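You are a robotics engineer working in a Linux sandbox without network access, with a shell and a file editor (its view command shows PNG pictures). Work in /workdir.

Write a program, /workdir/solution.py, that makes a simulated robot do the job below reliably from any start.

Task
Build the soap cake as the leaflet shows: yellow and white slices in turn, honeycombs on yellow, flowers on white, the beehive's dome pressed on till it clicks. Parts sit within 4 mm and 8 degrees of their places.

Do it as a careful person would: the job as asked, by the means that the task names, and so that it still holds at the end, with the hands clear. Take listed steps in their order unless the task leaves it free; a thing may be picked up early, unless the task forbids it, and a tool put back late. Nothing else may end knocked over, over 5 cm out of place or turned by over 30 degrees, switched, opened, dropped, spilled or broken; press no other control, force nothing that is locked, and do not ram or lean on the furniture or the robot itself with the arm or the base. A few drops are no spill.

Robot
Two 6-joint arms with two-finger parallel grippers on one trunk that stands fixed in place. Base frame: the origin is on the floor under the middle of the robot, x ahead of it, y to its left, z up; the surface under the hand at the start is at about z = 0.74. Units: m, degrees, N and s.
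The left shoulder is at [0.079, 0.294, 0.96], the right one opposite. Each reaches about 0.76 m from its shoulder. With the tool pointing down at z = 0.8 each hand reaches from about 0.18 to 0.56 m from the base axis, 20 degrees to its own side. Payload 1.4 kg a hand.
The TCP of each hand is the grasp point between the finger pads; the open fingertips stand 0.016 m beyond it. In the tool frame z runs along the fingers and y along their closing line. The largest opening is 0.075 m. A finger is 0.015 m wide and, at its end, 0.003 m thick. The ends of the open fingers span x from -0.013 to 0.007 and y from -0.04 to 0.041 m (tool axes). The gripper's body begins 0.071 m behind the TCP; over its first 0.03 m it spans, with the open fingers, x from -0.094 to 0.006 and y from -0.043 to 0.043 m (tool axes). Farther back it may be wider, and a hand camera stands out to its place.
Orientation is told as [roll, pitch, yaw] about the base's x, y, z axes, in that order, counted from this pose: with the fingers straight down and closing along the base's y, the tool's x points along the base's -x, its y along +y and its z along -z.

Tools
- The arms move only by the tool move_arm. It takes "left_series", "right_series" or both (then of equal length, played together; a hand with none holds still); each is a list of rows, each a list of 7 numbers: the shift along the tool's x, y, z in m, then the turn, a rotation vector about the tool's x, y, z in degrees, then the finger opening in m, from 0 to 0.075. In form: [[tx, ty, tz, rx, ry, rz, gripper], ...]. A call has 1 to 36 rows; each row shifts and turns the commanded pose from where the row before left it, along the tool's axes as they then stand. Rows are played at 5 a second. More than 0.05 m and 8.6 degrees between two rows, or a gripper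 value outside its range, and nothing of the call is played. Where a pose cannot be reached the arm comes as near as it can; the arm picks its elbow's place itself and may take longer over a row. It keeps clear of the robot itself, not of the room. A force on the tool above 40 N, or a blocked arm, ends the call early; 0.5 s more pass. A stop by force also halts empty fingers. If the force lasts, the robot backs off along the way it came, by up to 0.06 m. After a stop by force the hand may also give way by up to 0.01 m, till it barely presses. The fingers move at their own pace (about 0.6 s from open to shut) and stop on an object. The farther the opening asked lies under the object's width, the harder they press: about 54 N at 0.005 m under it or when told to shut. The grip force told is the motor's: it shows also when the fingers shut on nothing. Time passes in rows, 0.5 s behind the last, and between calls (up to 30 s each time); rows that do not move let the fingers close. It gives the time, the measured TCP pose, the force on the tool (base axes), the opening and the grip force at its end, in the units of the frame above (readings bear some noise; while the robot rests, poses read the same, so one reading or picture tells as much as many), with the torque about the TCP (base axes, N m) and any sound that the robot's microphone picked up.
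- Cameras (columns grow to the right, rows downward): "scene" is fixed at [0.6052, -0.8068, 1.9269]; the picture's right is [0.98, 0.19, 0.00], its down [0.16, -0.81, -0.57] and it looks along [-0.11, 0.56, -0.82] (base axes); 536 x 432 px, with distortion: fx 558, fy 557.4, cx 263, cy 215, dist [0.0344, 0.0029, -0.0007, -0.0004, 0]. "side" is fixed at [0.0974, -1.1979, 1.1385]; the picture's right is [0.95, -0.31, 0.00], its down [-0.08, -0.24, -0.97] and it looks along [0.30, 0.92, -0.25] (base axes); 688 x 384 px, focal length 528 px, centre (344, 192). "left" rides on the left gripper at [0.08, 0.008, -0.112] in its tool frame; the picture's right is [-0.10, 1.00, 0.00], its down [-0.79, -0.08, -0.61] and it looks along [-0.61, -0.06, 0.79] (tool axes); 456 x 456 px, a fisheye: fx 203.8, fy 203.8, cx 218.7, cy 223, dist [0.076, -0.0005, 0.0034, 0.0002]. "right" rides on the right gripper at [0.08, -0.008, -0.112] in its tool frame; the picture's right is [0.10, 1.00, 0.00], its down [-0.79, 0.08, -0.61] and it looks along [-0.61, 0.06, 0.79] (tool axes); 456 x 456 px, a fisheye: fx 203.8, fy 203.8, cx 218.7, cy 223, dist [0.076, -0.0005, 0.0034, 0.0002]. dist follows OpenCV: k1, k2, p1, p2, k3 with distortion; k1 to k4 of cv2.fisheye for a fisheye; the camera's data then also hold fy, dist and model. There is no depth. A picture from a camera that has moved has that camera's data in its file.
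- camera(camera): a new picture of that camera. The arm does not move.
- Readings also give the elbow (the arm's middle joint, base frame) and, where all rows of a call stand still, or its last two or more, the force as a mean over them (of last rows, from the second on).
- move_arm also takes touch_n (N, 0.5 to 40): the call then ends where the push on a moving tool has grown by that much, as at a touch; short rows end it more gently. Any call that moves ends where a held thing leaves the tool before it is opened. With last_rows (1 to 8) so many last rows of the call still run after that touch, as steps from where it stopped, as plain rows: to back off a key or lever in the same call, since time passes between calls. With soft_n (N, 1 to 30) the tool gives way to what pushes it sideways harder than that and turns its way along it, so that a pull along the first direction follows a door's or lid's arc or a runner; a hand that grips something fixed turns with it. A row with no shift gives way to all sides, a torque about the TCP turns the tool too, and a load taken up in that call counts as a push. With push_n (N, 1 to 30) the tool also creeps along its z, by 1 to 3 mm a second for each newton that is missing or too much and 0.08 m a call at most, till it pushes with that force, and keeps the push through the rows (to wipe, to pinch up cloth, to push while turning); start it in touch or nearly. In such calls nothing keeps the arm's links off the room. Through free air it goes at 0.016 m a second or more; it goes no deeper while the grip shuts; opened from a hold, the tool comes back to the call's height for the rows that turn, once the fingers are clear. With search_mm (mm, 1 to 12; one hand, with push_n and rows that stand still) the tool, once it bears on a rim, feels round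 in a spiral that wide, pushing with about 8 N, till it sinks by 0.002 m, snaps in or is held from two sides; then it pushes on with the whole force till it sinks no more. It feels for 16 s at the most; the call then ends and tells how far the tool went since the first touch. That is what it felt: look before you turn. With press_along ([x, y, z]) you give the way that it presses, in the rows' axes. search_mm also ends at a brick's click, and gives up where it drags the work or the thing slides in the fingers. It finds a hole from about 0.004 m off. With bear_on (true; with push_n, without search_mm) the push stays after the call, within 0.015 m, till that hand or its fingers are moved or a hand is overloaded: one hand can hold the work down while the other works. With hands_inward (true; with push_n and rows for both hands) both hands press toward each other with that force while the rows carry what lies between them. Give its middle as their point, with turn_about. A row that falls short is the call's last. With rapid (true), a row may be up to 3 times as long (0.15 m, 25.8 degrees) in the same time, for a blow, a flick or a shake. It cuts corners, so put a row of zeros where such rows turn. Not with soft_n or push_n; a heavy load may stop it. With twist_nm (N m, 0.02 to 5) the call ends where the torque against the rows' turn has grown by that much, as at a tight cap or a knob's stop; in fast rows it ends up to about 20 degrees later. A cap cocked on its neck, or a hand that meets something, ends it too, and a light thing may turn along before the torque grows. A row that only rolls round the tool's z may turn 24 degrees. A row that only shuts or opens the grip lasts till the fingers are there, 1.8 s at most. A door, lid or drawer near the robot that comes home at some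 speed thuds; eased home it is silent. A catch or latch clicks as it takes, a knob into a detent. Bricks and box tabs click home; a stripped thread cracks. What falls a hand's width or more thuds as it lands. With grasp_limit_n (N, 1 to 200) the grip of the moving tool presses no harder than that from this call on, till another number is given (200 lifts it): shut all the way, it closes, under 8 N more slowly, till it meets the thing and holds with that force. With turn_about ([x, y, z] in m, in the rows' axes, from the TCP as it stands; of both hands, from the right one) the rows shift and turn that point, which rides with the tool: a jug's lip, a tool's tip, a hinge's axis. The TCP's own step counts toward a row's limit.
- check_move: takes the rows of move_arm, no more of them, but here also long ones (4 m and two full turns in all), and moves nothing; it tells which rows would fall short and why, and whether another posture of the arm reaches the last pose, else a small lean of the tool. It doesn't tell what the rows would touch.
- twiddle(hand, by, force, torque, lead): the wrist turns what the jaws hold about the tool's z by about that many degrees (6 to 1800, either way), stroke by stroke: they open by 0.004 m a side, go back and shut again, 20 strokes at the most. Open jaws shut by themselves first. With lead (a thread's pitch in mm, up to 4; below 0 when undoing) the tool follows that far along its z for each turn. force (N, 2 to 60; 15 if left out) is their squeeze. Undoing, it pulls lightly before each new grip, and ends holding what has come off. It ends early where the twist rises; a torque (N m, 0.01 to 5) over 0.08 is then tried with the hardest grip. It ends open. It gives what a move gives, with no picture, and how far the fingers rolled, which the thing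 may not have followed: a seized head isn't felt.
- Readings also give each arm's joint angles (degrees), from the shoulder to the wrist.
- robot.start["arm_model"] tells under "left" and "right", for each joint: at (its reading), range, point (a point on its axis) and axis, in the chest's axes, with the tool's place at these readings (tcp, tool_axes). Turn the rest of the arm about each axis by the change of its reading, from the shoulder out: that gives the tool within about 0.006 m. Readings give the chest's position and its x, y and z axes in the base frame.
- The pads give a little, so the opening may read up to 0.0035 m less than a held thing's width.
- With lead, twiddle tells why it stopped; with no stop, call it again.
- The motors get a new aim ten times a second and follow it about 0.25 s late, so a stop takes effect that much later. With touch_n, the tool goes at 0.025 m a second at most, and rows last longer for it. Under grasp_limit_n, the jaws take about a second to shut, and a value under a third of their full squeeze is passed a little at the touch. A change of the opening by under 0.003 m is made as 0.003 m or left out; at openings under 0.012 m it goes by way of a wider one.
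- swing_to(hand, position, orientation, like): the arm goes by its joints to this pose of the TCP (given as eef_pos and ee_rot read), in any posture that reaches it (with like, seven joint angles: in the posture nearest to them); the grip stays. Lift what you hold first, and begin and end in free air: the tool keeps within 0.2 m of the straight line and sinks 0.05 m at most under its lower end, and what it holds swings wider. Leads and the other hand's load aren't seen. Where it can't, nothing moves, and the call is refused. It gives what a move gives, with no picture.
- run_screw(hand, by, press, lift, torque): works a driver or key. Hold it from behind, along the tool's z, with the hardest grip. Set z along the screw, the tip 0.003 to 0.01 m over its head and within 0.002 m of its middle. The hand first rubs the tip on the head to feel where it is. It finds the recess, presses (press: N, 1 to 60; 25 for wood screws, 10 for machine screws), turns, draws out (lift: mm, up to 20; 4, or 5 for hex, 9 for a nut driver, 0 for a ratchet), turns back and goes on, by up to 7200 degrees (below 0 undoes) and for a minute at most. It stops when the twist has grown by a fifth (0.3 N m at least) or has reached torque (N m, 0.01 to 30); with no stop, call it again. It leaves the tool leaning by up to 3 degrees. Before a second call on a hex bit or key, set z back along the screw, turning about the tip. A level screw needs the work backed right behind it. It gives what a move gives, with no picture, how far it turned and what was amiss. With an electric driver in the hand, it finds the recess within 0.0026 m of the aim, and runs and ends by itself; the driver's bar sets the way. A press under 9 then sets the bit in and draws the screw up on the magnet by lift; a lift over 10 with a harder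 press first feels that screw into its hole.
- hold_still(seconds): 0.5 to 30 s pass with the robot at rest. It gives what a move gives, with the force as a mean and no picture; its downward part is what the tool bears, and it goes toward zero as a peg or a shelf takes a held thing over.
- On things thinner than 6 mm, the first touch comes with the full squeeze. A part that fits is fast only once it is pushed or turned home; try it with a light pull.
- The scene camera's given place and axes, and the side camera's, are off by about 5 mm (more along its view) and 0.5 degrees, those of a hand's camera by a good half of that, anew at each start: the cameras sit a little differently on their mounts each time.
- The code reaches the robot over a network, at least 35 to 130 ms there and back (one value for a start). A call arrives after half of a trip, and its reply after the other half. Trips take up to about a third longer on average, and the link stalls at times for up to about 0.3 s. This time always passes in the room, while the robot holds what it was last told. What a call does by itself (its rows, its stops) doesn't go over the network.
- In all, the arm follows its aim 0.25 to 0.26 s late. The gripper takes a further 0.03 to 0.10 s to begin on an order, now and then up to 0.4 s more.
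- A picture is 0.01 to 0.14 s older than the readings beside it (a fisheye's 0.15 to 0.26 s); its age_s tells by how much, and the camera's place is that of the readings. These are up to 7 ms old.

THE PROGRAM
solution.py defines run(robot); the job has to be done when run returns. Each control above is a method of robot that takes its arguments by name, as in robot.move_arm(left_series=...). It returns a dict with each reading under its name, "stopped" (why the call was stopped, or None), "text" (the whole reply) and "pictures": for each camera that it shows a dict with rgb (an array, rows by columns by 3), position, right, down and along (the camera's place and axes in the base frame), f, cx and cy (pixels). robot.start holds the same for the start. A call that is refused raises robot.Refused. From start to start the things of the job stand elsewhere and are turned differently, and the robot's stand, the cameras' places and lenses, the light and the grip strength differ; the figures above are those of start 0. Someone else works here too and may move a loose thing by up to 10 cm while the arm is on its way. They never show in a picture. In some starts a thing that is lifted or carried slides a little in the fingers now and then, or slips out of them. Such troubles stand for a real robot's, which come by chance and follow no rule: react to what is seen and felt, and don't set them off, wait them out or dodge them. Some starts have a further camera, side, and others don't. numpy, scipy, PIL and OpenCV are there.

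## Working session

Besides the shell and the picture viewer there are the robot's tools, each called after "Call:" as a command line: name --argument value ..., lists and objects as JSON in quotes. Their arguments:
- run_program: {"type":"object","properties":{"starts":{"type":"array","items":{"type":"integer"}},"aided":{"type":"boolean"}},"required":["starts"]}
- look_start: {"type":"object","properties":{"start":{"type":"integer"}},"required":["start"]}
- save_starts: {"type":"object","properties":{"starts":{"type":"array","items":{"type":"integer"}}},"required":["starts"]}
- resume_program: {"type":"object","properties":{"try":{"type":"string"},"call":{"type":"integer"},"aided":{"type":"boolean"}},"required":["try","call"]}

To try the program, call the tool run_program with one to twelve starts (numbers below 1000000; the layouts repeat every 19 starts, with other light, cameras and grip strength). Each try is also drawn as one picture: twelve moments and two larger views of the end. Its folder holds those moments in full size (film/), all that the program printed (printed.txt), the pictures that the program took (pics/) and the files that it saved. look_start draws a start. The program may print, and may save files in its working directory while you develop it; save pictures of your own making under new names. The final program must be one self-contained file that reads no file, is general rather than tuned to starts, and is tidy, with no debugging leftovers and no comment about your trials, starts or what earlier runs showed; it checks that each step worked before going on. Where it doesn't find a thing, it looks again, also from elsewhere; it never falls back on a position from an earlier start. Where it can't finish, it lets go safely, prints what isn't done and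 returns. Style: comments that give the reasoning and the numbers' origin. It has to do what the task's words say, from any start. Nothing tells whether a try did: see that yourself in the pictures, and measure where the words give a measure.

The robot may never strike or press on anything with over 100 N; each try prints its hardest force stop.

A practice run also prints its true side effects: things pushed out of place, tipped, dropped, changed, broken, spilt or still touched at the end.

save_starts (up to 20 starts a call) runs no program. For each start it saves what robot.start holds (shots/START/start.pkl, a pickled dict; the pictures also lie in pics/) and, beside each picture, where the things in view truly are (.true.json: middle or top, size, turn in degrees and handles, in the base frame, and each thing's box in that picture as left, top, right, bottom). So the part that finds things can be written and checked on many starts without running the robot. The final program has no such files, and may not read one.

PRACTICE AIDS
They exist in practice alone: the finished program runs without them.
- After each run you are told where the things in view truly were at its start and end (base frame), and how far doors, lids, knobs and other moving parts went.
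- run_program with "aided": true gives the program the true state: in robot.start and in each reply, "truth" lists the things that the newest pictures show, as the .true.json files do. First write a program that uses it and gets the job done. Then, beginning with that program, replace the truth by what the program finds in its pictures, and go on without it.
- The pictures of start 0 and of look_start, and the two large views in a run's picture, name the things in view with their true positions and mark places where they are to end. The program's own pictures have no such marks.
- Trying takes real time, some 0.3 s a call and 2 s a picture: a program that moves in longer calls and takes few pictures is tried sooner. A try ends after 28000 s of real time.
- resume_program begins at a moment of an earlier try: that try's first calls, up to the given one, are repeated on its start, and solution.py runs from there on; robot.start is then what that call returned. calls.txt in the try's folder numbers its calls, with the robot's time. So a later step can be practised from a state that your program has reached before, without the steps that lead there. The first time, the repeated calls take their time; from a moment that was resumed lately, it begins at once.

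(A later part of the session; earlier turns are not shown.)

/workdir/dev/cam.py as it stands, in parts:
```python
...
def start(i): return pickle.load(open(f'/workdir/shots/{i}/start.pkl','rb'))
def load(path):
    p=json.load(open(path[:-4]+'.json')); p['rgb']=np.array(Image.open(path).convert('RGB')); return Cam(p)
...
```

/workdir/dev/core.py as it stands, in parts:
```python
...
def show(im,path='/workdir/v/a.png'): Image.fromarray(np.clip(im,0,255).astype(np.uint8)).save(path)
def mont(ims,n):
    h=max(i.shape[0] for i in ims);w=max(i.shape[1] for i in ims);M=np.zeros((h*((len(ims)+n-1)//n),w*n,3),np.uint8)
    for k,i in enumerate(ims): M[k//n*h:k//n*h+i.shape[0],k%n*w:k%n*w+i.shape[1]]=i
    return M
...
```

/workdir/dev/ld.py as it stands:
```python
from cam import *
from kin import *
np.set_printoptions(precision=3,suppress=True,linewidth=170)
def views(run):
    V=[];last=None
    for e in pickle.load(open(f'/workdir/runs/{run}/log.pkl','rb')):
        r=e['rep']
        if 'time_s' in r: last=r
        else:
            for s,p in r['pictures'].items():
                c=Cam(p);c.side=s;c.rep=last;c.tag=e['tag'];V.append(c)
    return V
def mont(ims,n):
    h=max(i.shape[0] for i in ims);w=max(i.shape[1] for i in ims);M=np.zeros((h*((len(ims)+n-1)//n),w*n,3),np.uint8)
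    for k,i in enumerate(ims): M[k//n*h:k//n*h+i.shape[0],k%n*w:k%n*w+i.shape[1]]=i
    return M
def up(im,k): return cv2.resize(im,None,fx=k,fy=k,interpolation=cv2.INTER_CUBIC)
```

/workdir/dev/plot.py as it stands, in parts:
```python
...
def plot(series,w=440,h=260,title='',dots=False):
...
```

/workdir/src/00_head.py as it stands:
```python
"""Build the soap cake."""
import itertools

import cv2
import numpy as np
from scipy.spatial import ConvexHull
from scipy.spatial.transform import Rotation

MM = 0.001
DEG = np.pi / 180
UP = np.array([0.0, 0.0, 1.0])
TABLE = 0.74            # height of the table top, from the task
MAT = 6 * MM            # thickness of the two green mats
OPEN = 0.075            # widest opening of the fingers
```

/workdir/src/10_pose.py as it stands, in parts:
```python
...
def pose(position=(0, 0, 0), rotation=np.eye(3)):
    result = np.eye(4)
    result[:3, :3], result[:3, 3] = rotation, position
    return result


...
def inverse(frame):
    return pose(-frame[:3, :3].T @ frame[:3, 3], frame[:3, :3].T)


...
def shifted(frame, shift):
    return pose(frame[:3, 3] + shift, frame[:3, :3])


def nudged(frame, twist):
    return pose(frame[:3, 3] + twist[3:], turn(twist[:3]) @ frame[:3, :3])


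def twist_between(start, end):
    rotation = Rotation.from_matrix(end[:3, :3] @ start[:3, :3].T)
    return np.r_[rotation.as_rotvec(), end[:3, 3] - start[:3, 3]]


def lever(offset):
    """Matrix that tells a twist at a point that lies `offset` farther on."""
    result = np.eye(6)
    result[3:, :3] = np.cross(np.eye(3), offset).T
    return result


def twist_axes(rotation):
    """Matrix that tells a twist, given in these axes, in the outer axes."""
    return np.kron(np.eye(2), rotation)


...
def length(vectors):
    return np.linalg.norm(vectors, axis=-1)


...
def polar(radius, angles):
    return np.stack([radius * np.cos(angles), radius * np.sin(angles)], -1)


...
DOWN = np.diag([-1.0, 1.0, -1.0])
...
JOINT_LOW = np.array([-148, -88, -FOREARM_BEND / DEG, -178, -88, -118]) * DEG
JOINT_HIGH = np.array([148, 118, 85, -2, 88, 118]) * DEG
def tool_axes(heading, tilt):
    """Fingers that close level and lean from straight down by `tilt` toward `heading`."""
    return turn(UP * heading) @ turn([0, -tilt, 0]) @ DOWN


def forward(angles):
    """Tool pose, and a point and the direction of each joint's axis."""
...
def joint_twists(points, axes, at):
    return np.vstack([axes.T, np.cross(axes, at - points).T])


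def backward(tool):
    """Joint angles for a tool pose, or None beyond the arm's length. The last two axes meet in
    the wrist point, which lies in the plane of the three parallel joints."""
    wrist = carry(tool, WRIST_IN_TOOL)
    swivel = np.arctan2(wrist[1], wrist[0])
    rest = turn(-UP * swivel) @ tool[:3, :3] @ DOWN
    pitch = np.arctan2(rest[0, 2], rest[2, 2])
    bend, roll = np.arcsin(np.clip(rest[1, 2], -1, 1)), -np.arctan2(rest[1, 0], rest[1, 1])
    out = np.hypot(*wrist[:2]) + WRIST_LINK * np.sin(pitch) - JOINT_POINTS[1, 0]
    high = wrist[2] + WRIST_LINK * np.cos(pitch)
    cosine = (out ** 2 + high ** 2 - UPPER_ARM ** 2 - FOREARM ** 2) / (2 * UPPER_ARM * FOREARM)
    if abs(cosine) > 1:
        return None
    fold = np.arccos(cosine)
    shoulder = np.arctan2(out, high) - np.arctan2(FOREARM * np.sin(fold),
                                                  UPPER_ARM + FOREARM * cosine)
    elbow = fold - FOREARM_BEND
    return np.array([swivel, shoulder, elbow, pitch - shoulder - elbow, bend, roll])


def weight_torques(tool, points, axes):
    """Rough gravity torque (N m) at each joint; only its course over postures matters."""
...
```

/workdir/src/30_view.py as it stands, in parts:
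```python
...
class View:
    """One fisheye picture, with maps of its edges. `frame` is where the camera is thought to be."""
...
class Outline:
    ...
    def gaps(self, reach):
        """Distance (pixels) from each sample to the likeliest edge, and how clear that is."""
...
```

View /workdir/v/a.png

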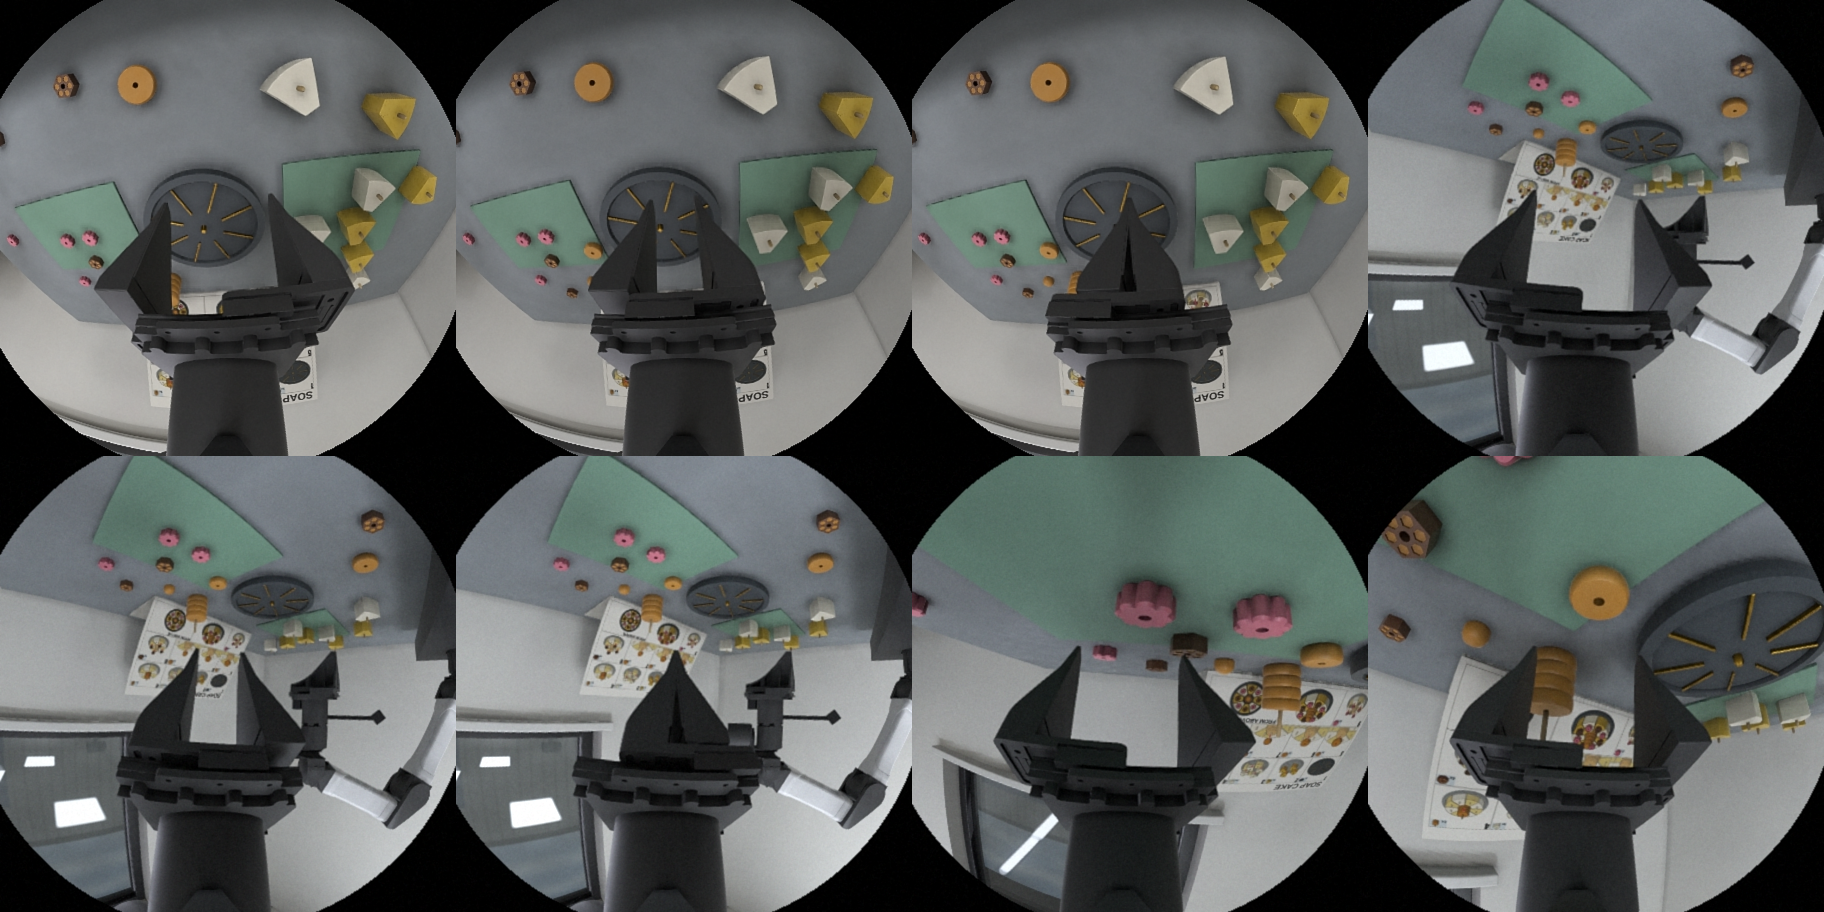

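```bash
cd /workdir/dev; cat > t1.py <<'E'
from core import *
from plot import *
A=[]
for n in range(19):
    f=sorted(glob.glob(f'/workdir/shots/{n}/pics/*scene.true.json'))[0];T=json.load(open(f))
    if n==0: print(str(T)[:700])
    s=pickle.load(open(f'/workdir/shots/{n}/start.pkl','rb'))
    print(n,s['left_eef_pos'],s['left_ee_rot'],s['right_eef_pos'],s['right_ee_rot'],s['chest position'])
E
python t1.py; cat plot.py; cat ../runs/005_start5/printed.txt | tail -5; ls ../runs/005_start5/pics | grep -c true
```

```text
{'time_s': 0.0, 'things': [{'name': 'cake plate', 'centre': [0.49, 0.055, 0.752], 'size': [0.204, 0.204, 0.025], 'yaw': -90.0, 'tilt': 0, 'foot_top_z': [0.74, 0.765], 'box': [239, 169, 318, 235]}, {'name': 'soap honeycomb', 'centre': [0.369, -0.378, 0.747], 'size': [0.034, 0.029, 0.014], 'yaw': 26.0, 'tilt': 0, 'foot_top_z': [0.74, 0.754], 'box': [183, 340, 198, 356]}, {'name': 'goat milk soap slice', 'centre': [0.425, 0.302, 0.773], 'size': [0.055, 0.061, 0.055], 'yaw': 138.0, 'tilt': 0, 'foot_top_z': [0.746, 0.801], 'box': [258, 111, 280, 137]}, {'name': 'soap flower', 'centre': [0.2, 0.022, 0.747], 'size': [0.032, 0.032, 0.014], 'yaw': 180.0, 'tilt': 0, 'foot_top_z': [0.74, 0.754], 'box':
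0 [0.3379, 0.2052, 0.9602] [-0.5, -0.3, -0.6] [0.2849, -0.4236, 0.9941] [-0.4, 0.3, -0.6] [0.0, -0.0, 0.9601]
1 [0.3231, 0.4106, 0.9601] [0.4, -0.1, 0.4] [0.3141, -0.347, 0.9588] [-0.2, 0.7, -0.7] [0.0, 0.0002, 0.96]
2 [0.301, 0.1434, 1.0109] [-0.7, -0.1, -0.5] [0.2769, -0.4323, 0.9586] [-0.2, 0.6, -0.5] [0.0, -0.0001, 0.96]
3 [0.3329, 0.2849, 1.0171] [0.4, -0.3, -0.4] [0.289, -0.4135, 0.9865] [-0.2, 0.6, -0.6] [-0.0, 0.0, 0.9603]
4 [0.3229, 0.0917, 0.9604] [0.1, -0.6, -0.5] [0.2561, -0.4697, 0.9602] [-0.2, 0.8, -0.6] [-0.0, 0.0001, 0.9599]
5 [0.3466, 0.1936, 0.9599] [0.2, -0.5, -0.6] [0.2727, -0.4454, 0.9598] [-0.1, 0.6, -0.6] [-0.0, 0.0, 0.96]
6 [0.255, 0.4636, 1.0094] [0.4, 0.3, 0.5] [0.2641, -0.4575, 0.9593] [-0.3, 0.3, -0.5] [0.0003, 0.0001, 0.9601]
7 [0.2561, 0.4633, 0.9595] [0.1, 0.6, 0.5] [0.2621, -0.4584, 0.9586] [-0.1, 0.7, -0.5] [0.0001, 0.0002, 0.96]
8 [0.3232, 0.0907, 0.9603] [0.1, -0.5, -0.6] [0.3297, -0.2184, 0.9599] [0.5, -0.3, 0.3] [0.0001, 0.0001, 0.96]
9 [0.3481, 0.1897, 0.9604] [0.1, -0.4, -0.6] [0.2824, -0.4276, 0.9823] [-0.4, 0.3, -0.6] [0.0, 0.0, 0.9601]
10 [0.2701, 0.4467, 0.958] [0.1, 0.6, 0.6] [0.2481, -0.4746, 1.0106] [-0.4, 0.4, -0.6] [0.0002, -0.0001, 0.9601]
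11 [0.3439, 0.1972, 0.96] [0.1, -0.5, -0.5] [0.291, -0.4154, 0.9935] [-0.3, 0.2, -0.6] [-0.0, -0.0001, 0.9599]
12 [0.3069, 0.2488, 1.0294] [-0.5, -0.2, -0.5] [0.3228, -0.0861, 0.9606] [0.8, -0.1, 0.5] [-0.0001, 0.0, 0.96]
13 [0.2924, 0.161, 1.02] [-0.5, -0.2, -0.6] [0.2757, -0.4391, 0.9597] [-0.1, 0.7, -0.5] [0.0001, -0.0, 0.9602]
14 [0.2607, 0.4608, 0.9595] [0.3, 0.5, 0.5] [0.2614, -0.4643, 1.003] [-0.4, 0.1, -0.7] [-0.0001, 0.0001, 0.9601]
15 [0.307, 0.1313, 1.0131] [-0.5, -0.1, -0.7] [0.2678, -0.4558, 0.9598] [-0.5, 0.2, -0.5] [0.0, 0.0001, 0.96]
16 [0.2466, 0.4793, 0.96] [0.0, 0.6, 0.6] [0.2699, -0.4419, 0.9579] [-0.2, 0.7, -0.6] [-0.0001, -0.0, 0.96]
17 [0.3131, 0.1224, 0.9599] [0.1, -0.6, -0.5] [0.3029, -0.1406, 0.9828] [0.6, 0.0, 0.5] [-0.0001, -0.0002, 0.96]
18 [0.2516, 0.469, 0.9595] [0.2, 0.5, 0.6] [0.2664, -0.4522, 0.9569] [-0.1, 0.6, -0.5] [0.0, -0.0001, 0.9602]
import numpy as np,cv2
COL=[(220,0,0),(0,150,0),(0,0,230),(200,140,0),(160,0,160),(0,160,160),(0,0,0)]
def plot(series,w=440,h=260,title='',dots=False):
    im=np.full((h,w,3),255,np.uint8);X=np.concatenate([np.asarray(s[0],float) for s in series]);Y=np.concatenate([np.asarray(s[1],float) for s in series])
    x0,x1,y0,y1=X.min(),X.max()+1e-9,Y.min(),Y.max()+1e-9
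    f=lambda x,y:(int(40+(x-x0)/(x1-x0)*(w-50)),int(h-18-(y-y0)/(y1-y0)*(h-36)))
    if y0<0<y1: cv2.line(im,f(x0,0),f(x1,0),(200,200,200))
    if x0<0<x1: cv2.line(im,f(0,y0),f(0,y1),(200,200,200))
    for k,(x,y) in enumerate(series):
        P=[f(a,b) for a,b in zip(x,y)]
        if not dots: cv2.polylines(im,[np.array(P)],False,COL[k%7],1,cv2.LINE_AA)
        for p in P: cv2.circle(im,p,2 if dots else 1,COL[k%7],-1)
    for t,p in (('%.2f'%y1,(0,22)),('%.2f'%y0,(0,h-18)),('%.2f'%x0,(40,h-4)),('%.2f'%x1,(w-45,h-4)),(title,(100,12))): cv2.putText(im,t,p,0,.4,(0,0,0))
    return im
mv right cmd [0.2825 0.0404 0.7939] err mm [  8.7 -25.7  45.2] rot err [ 1.  -1.7 -2.5] F [1.3, 1.4, -1.0] w 0.0749 None [] 1.4s
 right cmd [ 0.35 -0.3   0.95] err mm [ -6.  -28.7  39.3] rot err [ 2.1 -4.3 -4. ] F [-1.7, 0.2, -1.0] w 0.0749 None [] 1.3s
skip yellow 0 [0.49421258 0.46709228 0.88668096] [0.41954997 0.43836085 0.99868096]
skip white 10 [0.56017244 0.22562091 0.894775  ] [0.46300769 0.24006998 0.99118161]
skip plate 10 [0.52273568 0.01643616 0.82177918] [0.45916425 0.09132566 0.91818579]
0
```

```bash
cd /workdir/dev; cat >> core.py <<'E'
def truth0(n):
    T={}
    for f in sorted(glob.glob(f'/workdir/shots/{n}/pics/*.true.json')):
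        for t in json.load(open(f))['things']: T[(t['name'],tuple(t['centre']))]=t
    return list(T.values())
def start0(n): return pickle.load(open(f'/workdir/shots/{n}/start.pkl','rb'))
E
cat > t1.py <<'E'
from core import *
from plot import *
A={};B={}
for n in range(19):
    T=truth0(n);p=np.array(T[0]['centre']);print(n,p[:2]*1000,len(T),end='; ')
    for t in T[1:]: A.setdefault(t['name'],[]).append(np.array(t['centre'])-[0,p[1],0]);B.setdefault(t['name'],[]).append(np.array(t['centre']))
im=plot([(np.array(a)[:,1],np.array(a)[:,0]) for a in A.values()],900,450,str(list(A)),True)
im2=plot([(np.array(a)[:,1],np.array(a)[:,0]) for a in B.values()],900,450,'',True)
show(np.vstack([np.hstack([im,im2]),cv2.resize(mont([start0(n)['pictures']['scene']['rgb'] for n in (4,6,8,12)],4),(1800,363))]))
E
python t1.py
```

```text
0 [490.  55.] 16; 1 [490. 255.] 16; 2 [490. -45.] 16; 3 [490.  55.] 16; 4 [508. -49.] 16; 5 [490.  55.] 16; 6 [472. -41.] 16; 7 [490. -45.] 16; 8 [490. -95.] 16; 9 [492.  11.] 16; 10 [490. -45.] 16; 11 [490.  55.] 16; 12 [490.  55.] 16; 13 [490. -45.] 16; 14 [459. -50.] 16; 15 [477. -42.] 16; 16 [491. -45.] 16; 17 [490. -95.] 16; 18 [488.  50.] 16; 
```

View /workdir/v/a.png

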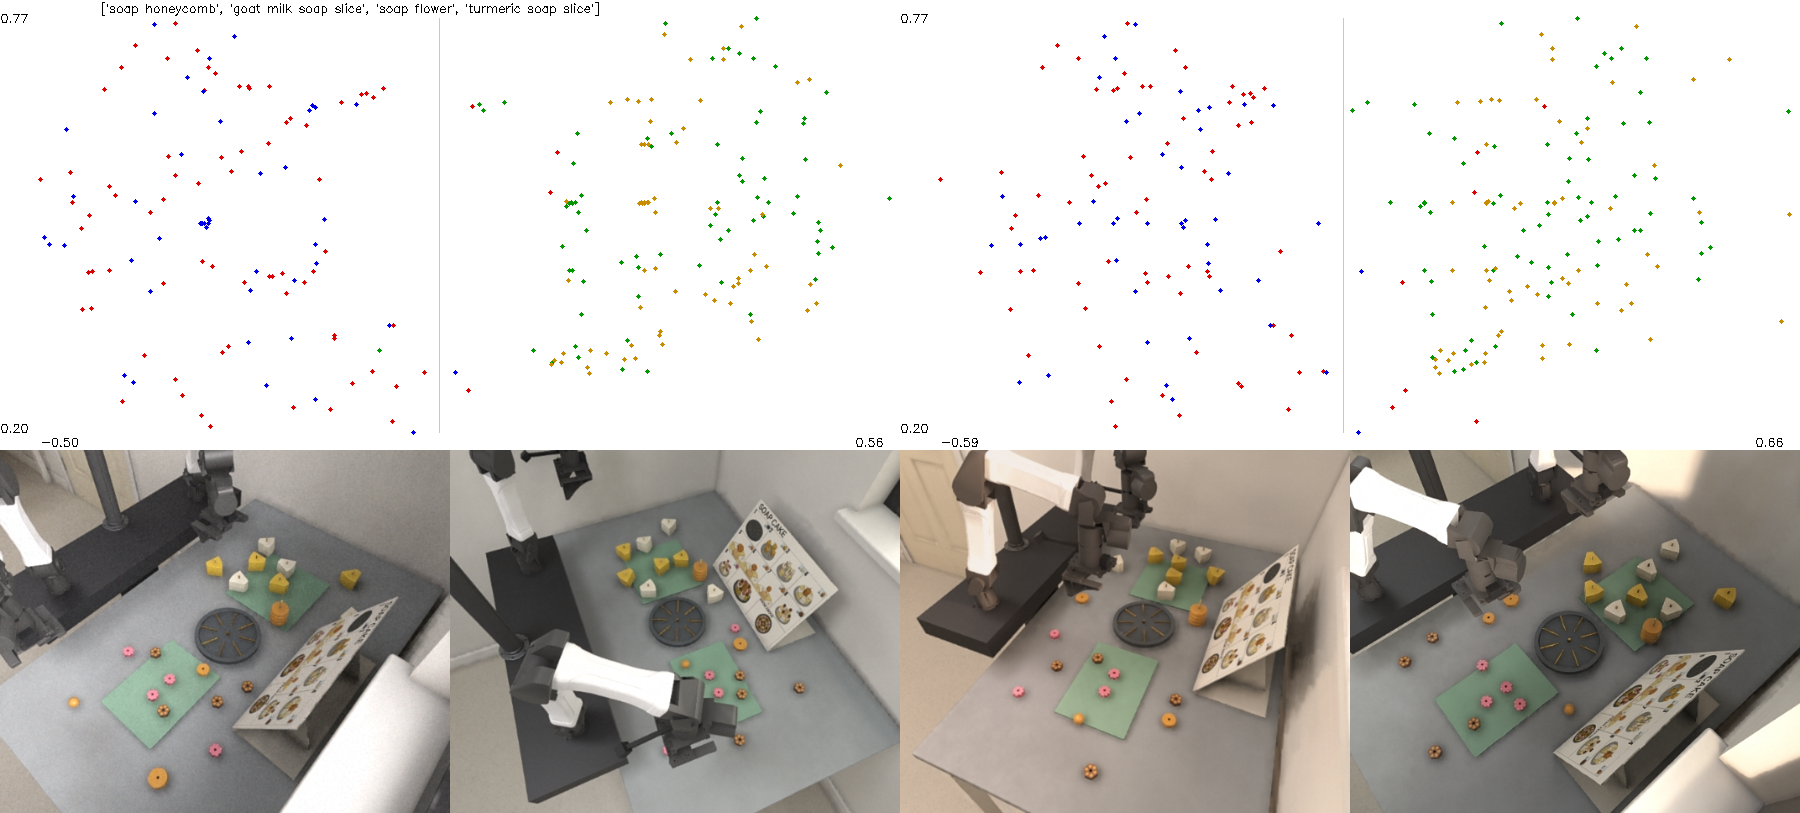

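```bash
cd /workdir/dev; python e2.py 2>&1 | grep -A1 "'g', 'b', 'base'"; python e3.py | tail -32 | head -24
```

```text
left ['g', 'b', 'base'] [0.15 0.13 0.14] [0.82 0.73 0.29]
     {'off': array([ 0.07,  0.37, -0.36,  0.59, -0.12, -0.33]), 'mount': array([ 0.55,  0.01, -0.  , -0.01, -0.21, -0.2 ]), 'g': array([-0.07,  0.28,  0.61,  0.66]), 'b': array([-0.18, -0.1 ,  0.09, -0.04, -0.04, -0.21]), 'base': array([ 1.21, -0.24,  0.02,  0.89,  0.09,  0.26])}
--
right ['g', 'b', 'base'] [0.1  0.14 0.19] [0.43 0.93 0.5 ]
     {'off': array([-0.08,  0.15,  0.57, -0.37, -0.22,  0.88]), 'mount': array([-0.96, -0.37,  0.05,  2.37,  0.25, -2.22]), 'g': array([-0.  , -0.44,  0.51,  0.98]), 'b': array([-0.03, -0.08, -0.02, -0.12, -0.21, -0.19]), 'base': array([-0.67, -0.65, -0.02, -0.33, -0.77,  0.7 ])}
left [-0.02  0.08 -0.32 -0.02  0.02  0.03] [-0.02  0.03  0.06  0.02 -0.4   0.09] [ 1.5 -0.8  1.1]
right [-0.    0.03 -0.05  0.03  0.    0.  ] [ 0.01  0.12  0.19 -0.02 -0.12  0.01] [0.1 0.  0. ]
left [-0.03  0.07 -0.09 -0.21  0.02 -0.21] [ 0.05  0.05  0.62  0.22 -0.52  0.61] [ 1.  -0.9  0.1]
right [-0.01 -0.   -0.   -0.11  0.03 -0.15] [-0.19  0.2  -0.15  0.68 -0.61  0.39] [ 0.5 -0.3  0. ]
left [ 0.03  0.06 -0.18  0.44  0.03  0.02] [ 0.07  0.07 -0.1  -0.36 -0.32  0.6 ] [-0.9  0.6  0. ]
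right [-0.06 -0.   -0.07  0.38 -0.02 -0.04] [-0.   -0.23  0.18 -0.39 -0.2   0.42] [-1.2 -0.4  0.3]
left [ 0.04  0.   -0.   -0.    0.   -0.03] [-0.01 -0.16  0.17 -0.41 -0.14  0.46] [0.1 0.2 0. ]
right [ 0.03 -0.01 -0.    0.01 -0.01 -0.14] [-0.26 -0.05 -0.08 -0.22 -0.3   0.29] [0.  0.1 0.1]
left [-0.05  0.01  0.01  0.03 -0.02 -0.31] [ 0.12 -0.02  0.02  0.17 -0.23  0.39] [-0.4 -0.5 -0.2]
right [-0.03  0.02  0.01  0.02  0.01 -0.07] [-0.12 -0.01  0.16  0.21 -0.21  0.44] [-0.2 -0.3 -0.2]
[ 0.071  0.532 -0.557] [2.444 1.495 2.306]
[0.028 0.029 0.021 0.021 0.017 0.02 ]
[-0.401 -0.314 -0.655] [2.468 1.213 1.59 ]
[0.029 0.028 0.025 0.023 0.021 0.023]
[0.7 0.8 0.8 0.7 0.8 0.7 0.8 0.7 0.8 0.8 0.7 0.8 0.7 0.8 0.7 0.9 0.8 0.7 0.8 0.7]
```

View /workdir/v/a.png

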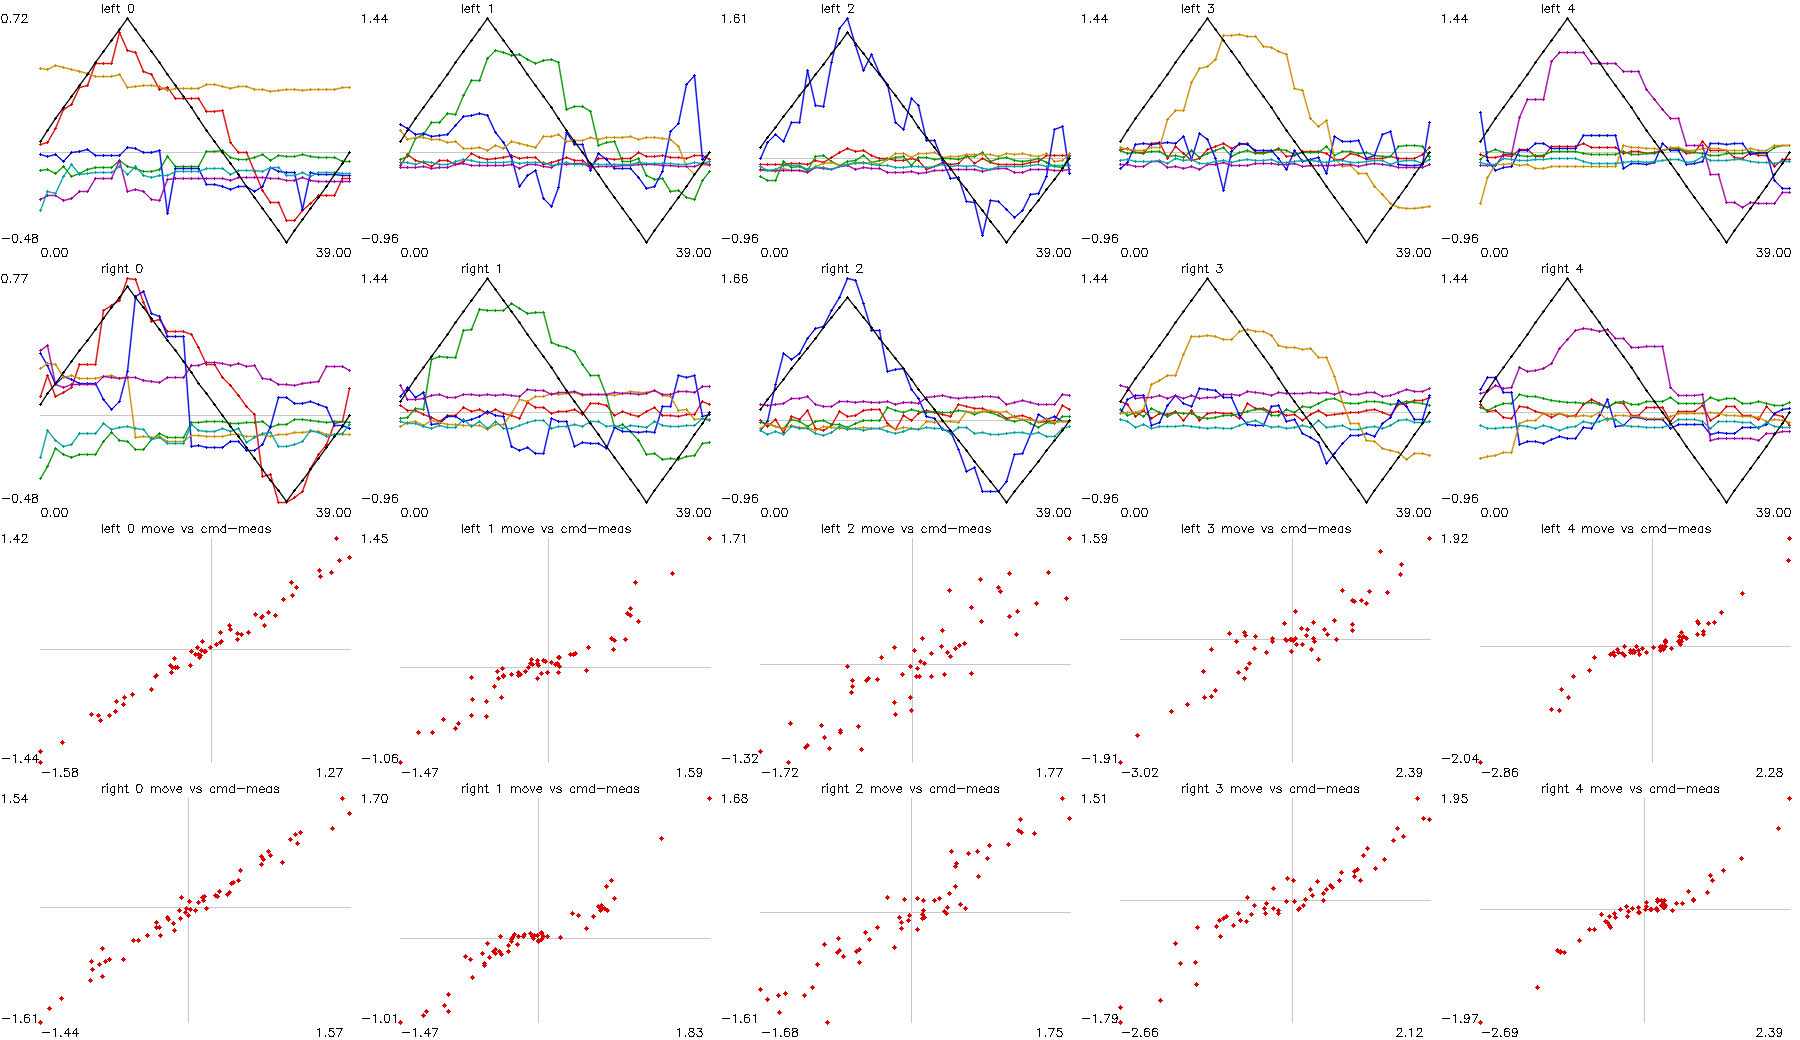

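```bash
cd /workdir; python - <<'E'
s=open('src/10_pose.py').read()
s=s.replace('''    """Joint angles for a tool pose, or None beyond the arm's length. The last two axes meet in
    the wrist point, which lies in the plane of the three parallel joints."""''','''    """Joint angles for a tool pose; beyond the arm's length, those of the stretched arm. The last
    two axes meet in the wrist point, which lies in the plane of the three parallel joints."""''')
s=s.replace('''    if abs(cosine) > 1:
        return None
''','''    cosine = min(max(cosine, -1), 1)
''')
s=s.replace('''def twist_between(start, end):
    rotation = Rotation.from_matrix(end[:3, :3] @ start[:3, :3].T)
    return np.r_[rotation.as_rotvec(), end[:3, 3] - start[:3, 3]]
''','''def twist_between(start, end):
    rotation = Rotation.from_matrix(end[:3, :3] @ start[:3, :3].T)
    return np.r_[rotation.as_rotvec(), end[:3, 3] - start[:3, 3]]


def squared(axes):
    """The rotation nearest to three rounded axes."""
    left, _, right = np.linalg.svd(np.array(axes, float).T)
    return left @ right


def spread(degrees, millimetres):
    """Covariance of a twist, from one deviation or three for its turn and for its shift."""
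    return np.diag(np.r_[np.ones(3) * degrees * DEG, np.ones(3) * millimetres * MM] ** 2)
''')
open('src/10_pose.py','w').write(s)
s=open('src/00_head.py').read()
s=s.replace("from scipy.spatial import ConvexHull","from scipy.linalg import block_diag\nfrom scipy.spatial import ConvexHull")
open('src/00_head.py','w').write(s)
E
cat > src/40_belief.py <<'E'
# ---------------------------------------------------------------------------------------------
# What is believed about the arms and the things: one Kalman filter over all of them
# ---------------------------------------------------------------------------------------------

class Belief:
    """The joint covariance. Each member owns a slot of it and takes its own corrections."""

    def __init__(self):
        self.covariance, self.members = np.zeros((0, 0)), []

    def add(self, member, doubt):
        member.slot = slice(len(self.covariance), len(self.covariance) + len(doubt))
        self.covariance = block_diag(self.covariance, doubt)
        self.members.append(member)

    def rates(self, member, own):
        """Rates over the whole state, from those over one member's slot."""
        result = np.zeros((len(own), len(self.covariance)))
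        result[:, member.slot] = own
        return result

    def doubt(self, rates):
        return rates @ self.covariance @ rates.T

    def restate(self, member, rates, noise):
        """The member's errors become these sums of the present errors, and some noise."""
        self.covariance[member.slot] = rates @ self.covariance
        self.covariance[:, member.slot] = self.covariance @ rates.T
        self.covariance[member.slot, member.slot] += noise

    def loosen(self, member, noise):
        self.covariance[member.slot, member.slot] += noise

    def fuse(self, rates, information, pull):
        """Takes in a measurement given as its information and information times its value."""
        cross = self.covariance @ rates.T
        gain = cross @ np.linalg.inv(np.eye(len(rates)) + information @ rates @ cross)
        self.covariance -= gain @ information @ cross.T
        self.covariance = (self.covariance + self.covariance.T) / 2
        step = gain @ pull
        for member in self.members:
            member.correct(step[member.slot])

    def insist(self, rates, gaps, deviations):
        """Takes in that these sums of errors equal the gaps."""
        weights = np.ones(len(rates)) / np.square(deviations)
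        self.fuse(rates, np.diag(weights), weights * gaps)


class Linkage:
    """Where an arm truly is, given its readings. Each joint is off by a fixed angle, by giving
    under its load, by play toward the side it last came from, and by a rest that changes as it
    turns. The arm's base and the camera on the hand are off by a twist each."""
    JOINTS, REST, BASE, MOUNT = slice(0, 24), slice(18, 24), slice(24, 30), slice(30, 36)
    REST_SIZE = 0.12 * DEG      # what stays unexplained when many pictures of the plate are fitted

    def __init__(self, belief, start, side):
        self.belief, self.side = belief, side
        model, picture = start["arm_model"][side], start["pictures"][side]
        chest = pose(start["chest position"], squared(start["chest axes"]))
        self.told_base = chest @ pose([*model["point"][0][:2], 0])
        told_tool = chest @ pose(model["tcp"], squared(model["tool_axes"]))
        self.told_mount = inverse(told_tool) @ self.told_camera(picture)
        self.figures, self.came_from = np.zeros(36), np.zeros(6)
        self.angles = backward(inverse(self.told_base) @ told_tool)
        # The task gives 2 to 6 degrees for the whole arm, and 3 mm and 0.3 degrees for the camera.
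        joints = np.r_[[2.0] * 6, 0, 0.2, 0.3, 0.8, 0.8, 0, [0.1] * 6, [0.12] * 6] * DEG
        belief.add(self, block_diag(np.diag(joints ** 2), spread(0.6, 3), spread(0.4, 3)))
        self.refresh()

    @staticmethod
    def told_camera(picture):
        return pose(picture["position"], squared([picture[k] for k in ("right", "down", "along")]))

    def joint_rates(self, angles):
        loads = weight_torques(*forward(angles))
        return np.hstack([np.eye(6), np.diag(loads), np.diag(self.came_from), np.eye(6)])

    def refresh(self):
        joint_rates = self.joint_rates(self.angles)
        tool, points, axes = forward(self.angles + joint_rates @ self.figures[self.JOINTS])
        self.base = nudged(self.told_base, self.figures[self.BASE])
        self.mount = nudged(self.told_mount, self.figures[self.MOUNT])
        self.tool = self.base @ tool
        self.camera = self.tool @ self.mount
        twists = twist_axes(self.base[:3, :3]) @ joint_twists(points, axes, tool[:3, 3])
        self.own_rates = np.hstack([twists @ joint_rates,
                                    lever(self.tool[:3, 3] - self.base[:3, 3]), np.zeros((6, 6))])

    def correct(self, step):
        self.figures += step
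        self.refresh()

    def take_reading(self, told_tool):
        angles = backward(inverse(self.told_base) @ told_tool)
        moved, self.angles = angles - self.angles, angles
        self.came_from = np.clip(self.came_from + moved / (0.15 * DEG), -1, 1)
        kept = np.ones(36)
        kept[self.REST] = np.exp(-np.abs(moved) / (15 * DEG)
                                 - 0.05 * np.minimum(np.abs(moved) / (0.3 * DEG), 1))
        self.figures *= kept
        self.belief.restate(self, self.belief.rates(self, np.diag(kept)),
                            np.diag((1 - kept ** 2) * self.REST_SIZE ** 2))
        self.refresh()

    def tool_rates(self, at):
        """Twist of a point that rides on the tool, for each error of the state."""
        return self.belief.rates(self, lever(at - self.tool[:3, 3]) @ self.own_rates)

    def camera_rates(self, at):
        mount = np.zeros((6, 36))
        mount[:, self.MOUNT] = lever(at - self.camera[:3, 3]) @ twist_axes(self.tool[:3, :3])
        return self.tool_rates(at) + self.belief.rates(self, mount)

    def told_for(self, tool):
        """The pose that the robot will read when the tool truly has this pose."""
        true = angles = backward(inverse(self.base) @ tool)
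        for _ in range(2):
            angles = true - self.joint_rates(angles) @ self.figures[self.JOINTS]
        return self.told_base @ forward(angles)[0]

    def slack(self, tool):
        """Least angle that any joint has left to its stop; below zero out of reach."""
        angles = backward(inverse(self.base) @ tool) - self.figures[:6]
        # Near the stretched arm the elbow hardly moves the hand: 20 degrees are its last 8 mm.
        low = JOINT_LOW + [0, 0, 20 * DEG, 0, 0, 0]
        return min((angles - low).min(), (JOINT_HIGH - angles).min())


class Thing:
    """A thing of the job. While a hand holds it, its pose is kept in the tool's frame."""

    def __init__(self, belief, kind, frame, doubt):
        self.belief, self.kind, self.local, self.holder = belief, kind, frame, None
        belief.add(self, doubt)

    @property
    def frame(self):
        return self.local if self.holder is None else self.holder.tool @ self.local

    @property
    def position(self):
        return self.frame[:3, 3]

    def correct(self, step):
        self.local = nudged(self.local, step)

    def rates(self):
        if self.holder is None:
            return self.belief.rates(self, np.eye(6))
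        return (self.belief.rates(self, twist_axes(self.holder.tool[:3, :3]))
                + self.holder.tool_rates(self.position))

    def pass_to(self, holder, noise):
        """From now on it rides with this hand (None: it stands), give or take the noise."""
        frame, rates = self.frame, self.rates()
        if holder is not None:
            rates = twist_axes(holder.tool[:3, :3].T) @ (rates - holder.tool_rates(self.position))
            frame = inverse(holder.tool) @ frame
        self.local, self.holder = frame, holder
        self.belief.restate(self, rates, noise)
E
cat > src/50_hand.py <<'E'
# ---------------------------------------------------------------------------------------------
# Moving one hand. All poses here are true ones; the linkage turns them into commands.
# ---------------------------------------------------------------------------------------------

class Halted(Exception):
    """The robot ended a move early."""


def eased(count):
    """Shares of a way, one for each row, that start and end softly."""
    return (1 - np.cos(np.pi * np.arange(1, count + 1) / count)) / 2


def straight(start, end, pace=30 * MM):
    """Poses along a straight line, at most `pace` and 7 degrees apart."""
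    twist = twist_between(start, end)
    rows = max(length(twist[3:]) / pace, length(twist[:3]) / (7 * DEG))
    return [nudged(start, twist * share) for share in eased(int(rows * np.pi / 2) + 1)]


class Hand(Linkage):
    def __init__(self, belief, robot, side):
        super().__init__(belief, robot.start, side)
        self.robot, self.sign = robot, 1 if side == "left" else -1
        self.opening, self.width, self.load = OPEN, robot.start[side + "_width"], None
        self.aim = self.command = None
        self.sound = ""

    def take_reply(self, reply):
        rotation = Rotation.from_euler("xyz", reply[self.side + "_ee_rot"], degrees=True)
        self.take_reading(pose(reply[self.side + "_eef_pos"], rotation.as_matrix() @ DOWN))
        self.width = reply[self.side + "_width"]
        self.force = np.array(reply[self.side + "_ft_force"])
        self.reply = reply

    def restart(self):
        """Rows count from the last command, which isn't told; a swing on the spot sets it."""
        self.aim, self.command = self.tool, self.told_for(self.tool)
        rotation = Rotation.from_matrix(self.command[:3, :3] @ DOWN)
        self.take_reply(self.robot.swing_to(
            hand=self.side, position=self.command[:3, 3].tolist(),
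            orientation=rotation.as_euler("xyz", degrees=True).tolist()))

    def play(self, aims, rest=2, **options):
        """One row for each aim. The joints need two more rows to come to rest."""
        rows = []
        for self.aim in aims:
            for command in straight(self.command, self.told_for(self.aim), 70 * MM):
                step = twist_between(np.eye(4), inverse(self.command) @ command)
                rows.append([*step[3:].tolist(), *(step[:3] / DEG).tolist(), self.opening])
                self.command = command
        rows += [[0, 0, 0, 0, 0, 0, self.opening]] * rest
        for first in range(0, len(rows), 36):
            self.take_reply(self.robot.move_arm(**{self.side + "_series": rows[first:first + 36]},
                                                **options))
            if self.reply["stopped"]:
                raise Halted(self.reply["stopped"])

    def swing(self, start, end):
        """Poses from start to end by the joints, which is always in reach, on an even slope."""
        first, last = (backward(inverse(self.base) @ tool) for tool in (start, end))
        twists = [twist_between(*(forward(first + (last - first) * (share + ahead))[0]
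                                  for ahead in (0, 0.1))) for share in (0, 0.45, 0.9)]
        rows = 10 * max(max(length(twist[3:]) / (42 * MM), length(twist[:3]) / (7.5 * DEG))
                        for twist in twists)
        way = []
        for share in eased(int(rows * np.pi / 2) + 1):
            tool = self.base @ forward(first + (last - first) * share)[0]
            level = shifted(tool, UP * (start[2, 3] + (end - start)[2, 3] * share - tool[2, 3]))
            way.append(level if self.slack(level) > -5 * DEG else tool)
        return way

    def photograph(self):
        picture = self.robot.camera(camera=self.side)["pictures"][self.side]
        self.take_reading(self.told_camera(picture) @ inverse(self.told_mount))
        return View(picture, self.camera)
E
python - <<'E'
import pickle
s=pickle.load(open('/workdir/shots/3/start.pkl','rb'));p=s['pictures']['left'];print([p[k].tolist() for k in('position','right','down','along','dist')],s['chest axes'],s['arm_model']['left']['tcp'],s['left_eef_pos'],s['chest position'])
E
cat runs/005_start5/calls.txt | head -5
```

```text
[[0.2532, 0.2925, 1.1282], [0.1071, 0.9942, 0.0086], [0.783, -0.0896, 0.6155], [0.6128, -0.0592, -0.7881], [0.076, -0.0005, 0.0034, 0.0002]] [[1.0, -0.0004, 0.0], [0.0004, 1.0, 0.0], [0.0, 0.0, 1.0]] [0.3327, 0.2848, 0.0571] [0.3329, 0.2849, 1.0171] [-0.0, 0.0, 0.9603]
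1 1.8 s move_arm
2 1.8 s camera
3 3.4 s move_arm
4 3.4 s camera
5 5.0 s move_arm
```

```bash
cd /workdir; python - <<'E'
s=open('src/50_hand.py').read()
s=s.replace('''            for command in straight(self.command, self.told_for(self.aim), 70 * MM):
                step = twist_between(np.eye(4), inverse(self.command) @ command)
''','''            last = self.command
            twist = twist_between(last, self.told_for(self.aim))
            count = int(max(length(twist[3:]) / (49 * MM), length(twist[:3]) / (8.5 * DEG))) + 1
            for part in range(count):
                command = nudged(last, twist * (part + 1) / count)
                step = twist_between(np.eye(4), inverse(self.command) @ command)
''')
open('src/50_hand.py','w').write(s)
s=open('src/40_belief.py').read()
s=s.replace('''chest @ pose(model["tcp"], squared(model["tool_axes"]))''','''pose(start[side + "_eef_pos"], chest[:3, :3] @ squared(model["tool_axes"]))''')
open('src/40_belief.py','w').write(s)
E
cat > dev/rec.py <<'E'
import pickle as _pk, time as _tm, traceback as _tb
class Recorder:
    def __init__(s,robot): s._r=robot; s.start=robot.start; s.Refused=robot.Refused; s.log=[('start',{},dict(robot.start))]; s.notes=[]
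    def __getattr__(s,name):
        if name.startswith('_'): raise AttributeError(name)
        def f(**kw):
            r=getattr(s._r,name)(**kw); s.log.append((name,kw,dict(r))); return r
        return f
def run(robot):
    r=Recorder(robot);t=_tm.time();c=_tm.process_time()
    try: job(r)
    except Exception: print(_tb.format_exc()[-900:])
    _pk.dump(r.log,open('log.pkl','wb'));print('real %.0f cpu %.0f calls %d'%(_tm.time()-t,_tm.process_time()-c,len(r.log)))
E
cat > dev/x_survey.py <<'E'
def job(robot):
    belief=Belief();H={s:Hand(belief,robot,s) for s in ('left','right')}
    y0=[t for t in robot.start['truth'] if t['name']=='cake plate'][0]['centre'][1]
    def go(h,T): h.play(h.swing(h.aim,T))
    def park(h):
        a=h.sign*20*DEG;go(h,h.base@pose([*polar(.27,a),.02],tool_axes(a,0)))
    def vantage(h,p,d):
        a=np.arctan2(*(p-h.base[:3,3])[1::-1])
        for t in (0,10,20,30,40):
            R=tool_axes(a,t*DEG);T=pose(p-R@[.03,0,d],R)
            if h.slack(T)>8*DEG and (t>=10 or length((p-h.base[:3,3])[:2])<.4): return T
    for h in H.values(): h.restart();park(h)
    for h in H.values():
        for x,y in ((.3,.4),(.3,.13),(.49,0),(.58,-.1),(.62,.13),(.6,.4)):
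            T=vantage(h,np.array([x,y0+h.sign*y,TABLE]),.2)
            if T is None: print('skip',h.side,x,y);continue
            go(h,T);h.photograph()
        park(h)
E
cat > mk.sh <<'E'
#!/bin/bash
# mk.sh [dev files...] : builds solution.py
cd /workdir; cat src/*.py > solution.py
if [ $# -gt 0 ]; then sed -i 's/^def run(robot):/def job(robot):/' solution.py; for f in "$@"; do cat dev/$f >> solution.py; done; cat dev/rec.py >> solution.py; fi
python -c "import ast;ast.parse(open('solution.py').read())" && wc -l solution.py
E
chmod +x mk.sh; ./mk.sh x_survey.py
cd dev; cat > t1.py <<'E'
from core import *
s=start0(3);b=Belief();l=Linkage(b,s,'left');r=Linkage(b,s,'right')
print(l.angles/DEG,s['left_joint angles'],r.angles/DEG,s['right_joint angles']);print(l.tool[:3,3]*1000,l.told_mount*1000,l.slack(l.tool)/DEG)
E
python t1.py
```

```text
821 solution.py
[-2.96 10.14 -4.91 -5.52 -0.37 -2.54] [3.0, 10.1, 0.0, 85.0, 84.5, 90.4, 2.6] [-22.37   5.63   7.39 -12.5    0.44 -21.81] [-22.3, 5.6, 0.0, 97.3, 77.5, 90.4, -21.8]
[ 332.9  284.9 1017.1] [[ -99.54 -787.02 -608.85   79.15]
 [ 995.03  -79.87  -59.44    7.69]
 [  -1.84 -611.74  791.06 -111.49]
 [   0.      0.      0.   1000.  ]] 3.5192487378975748
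```

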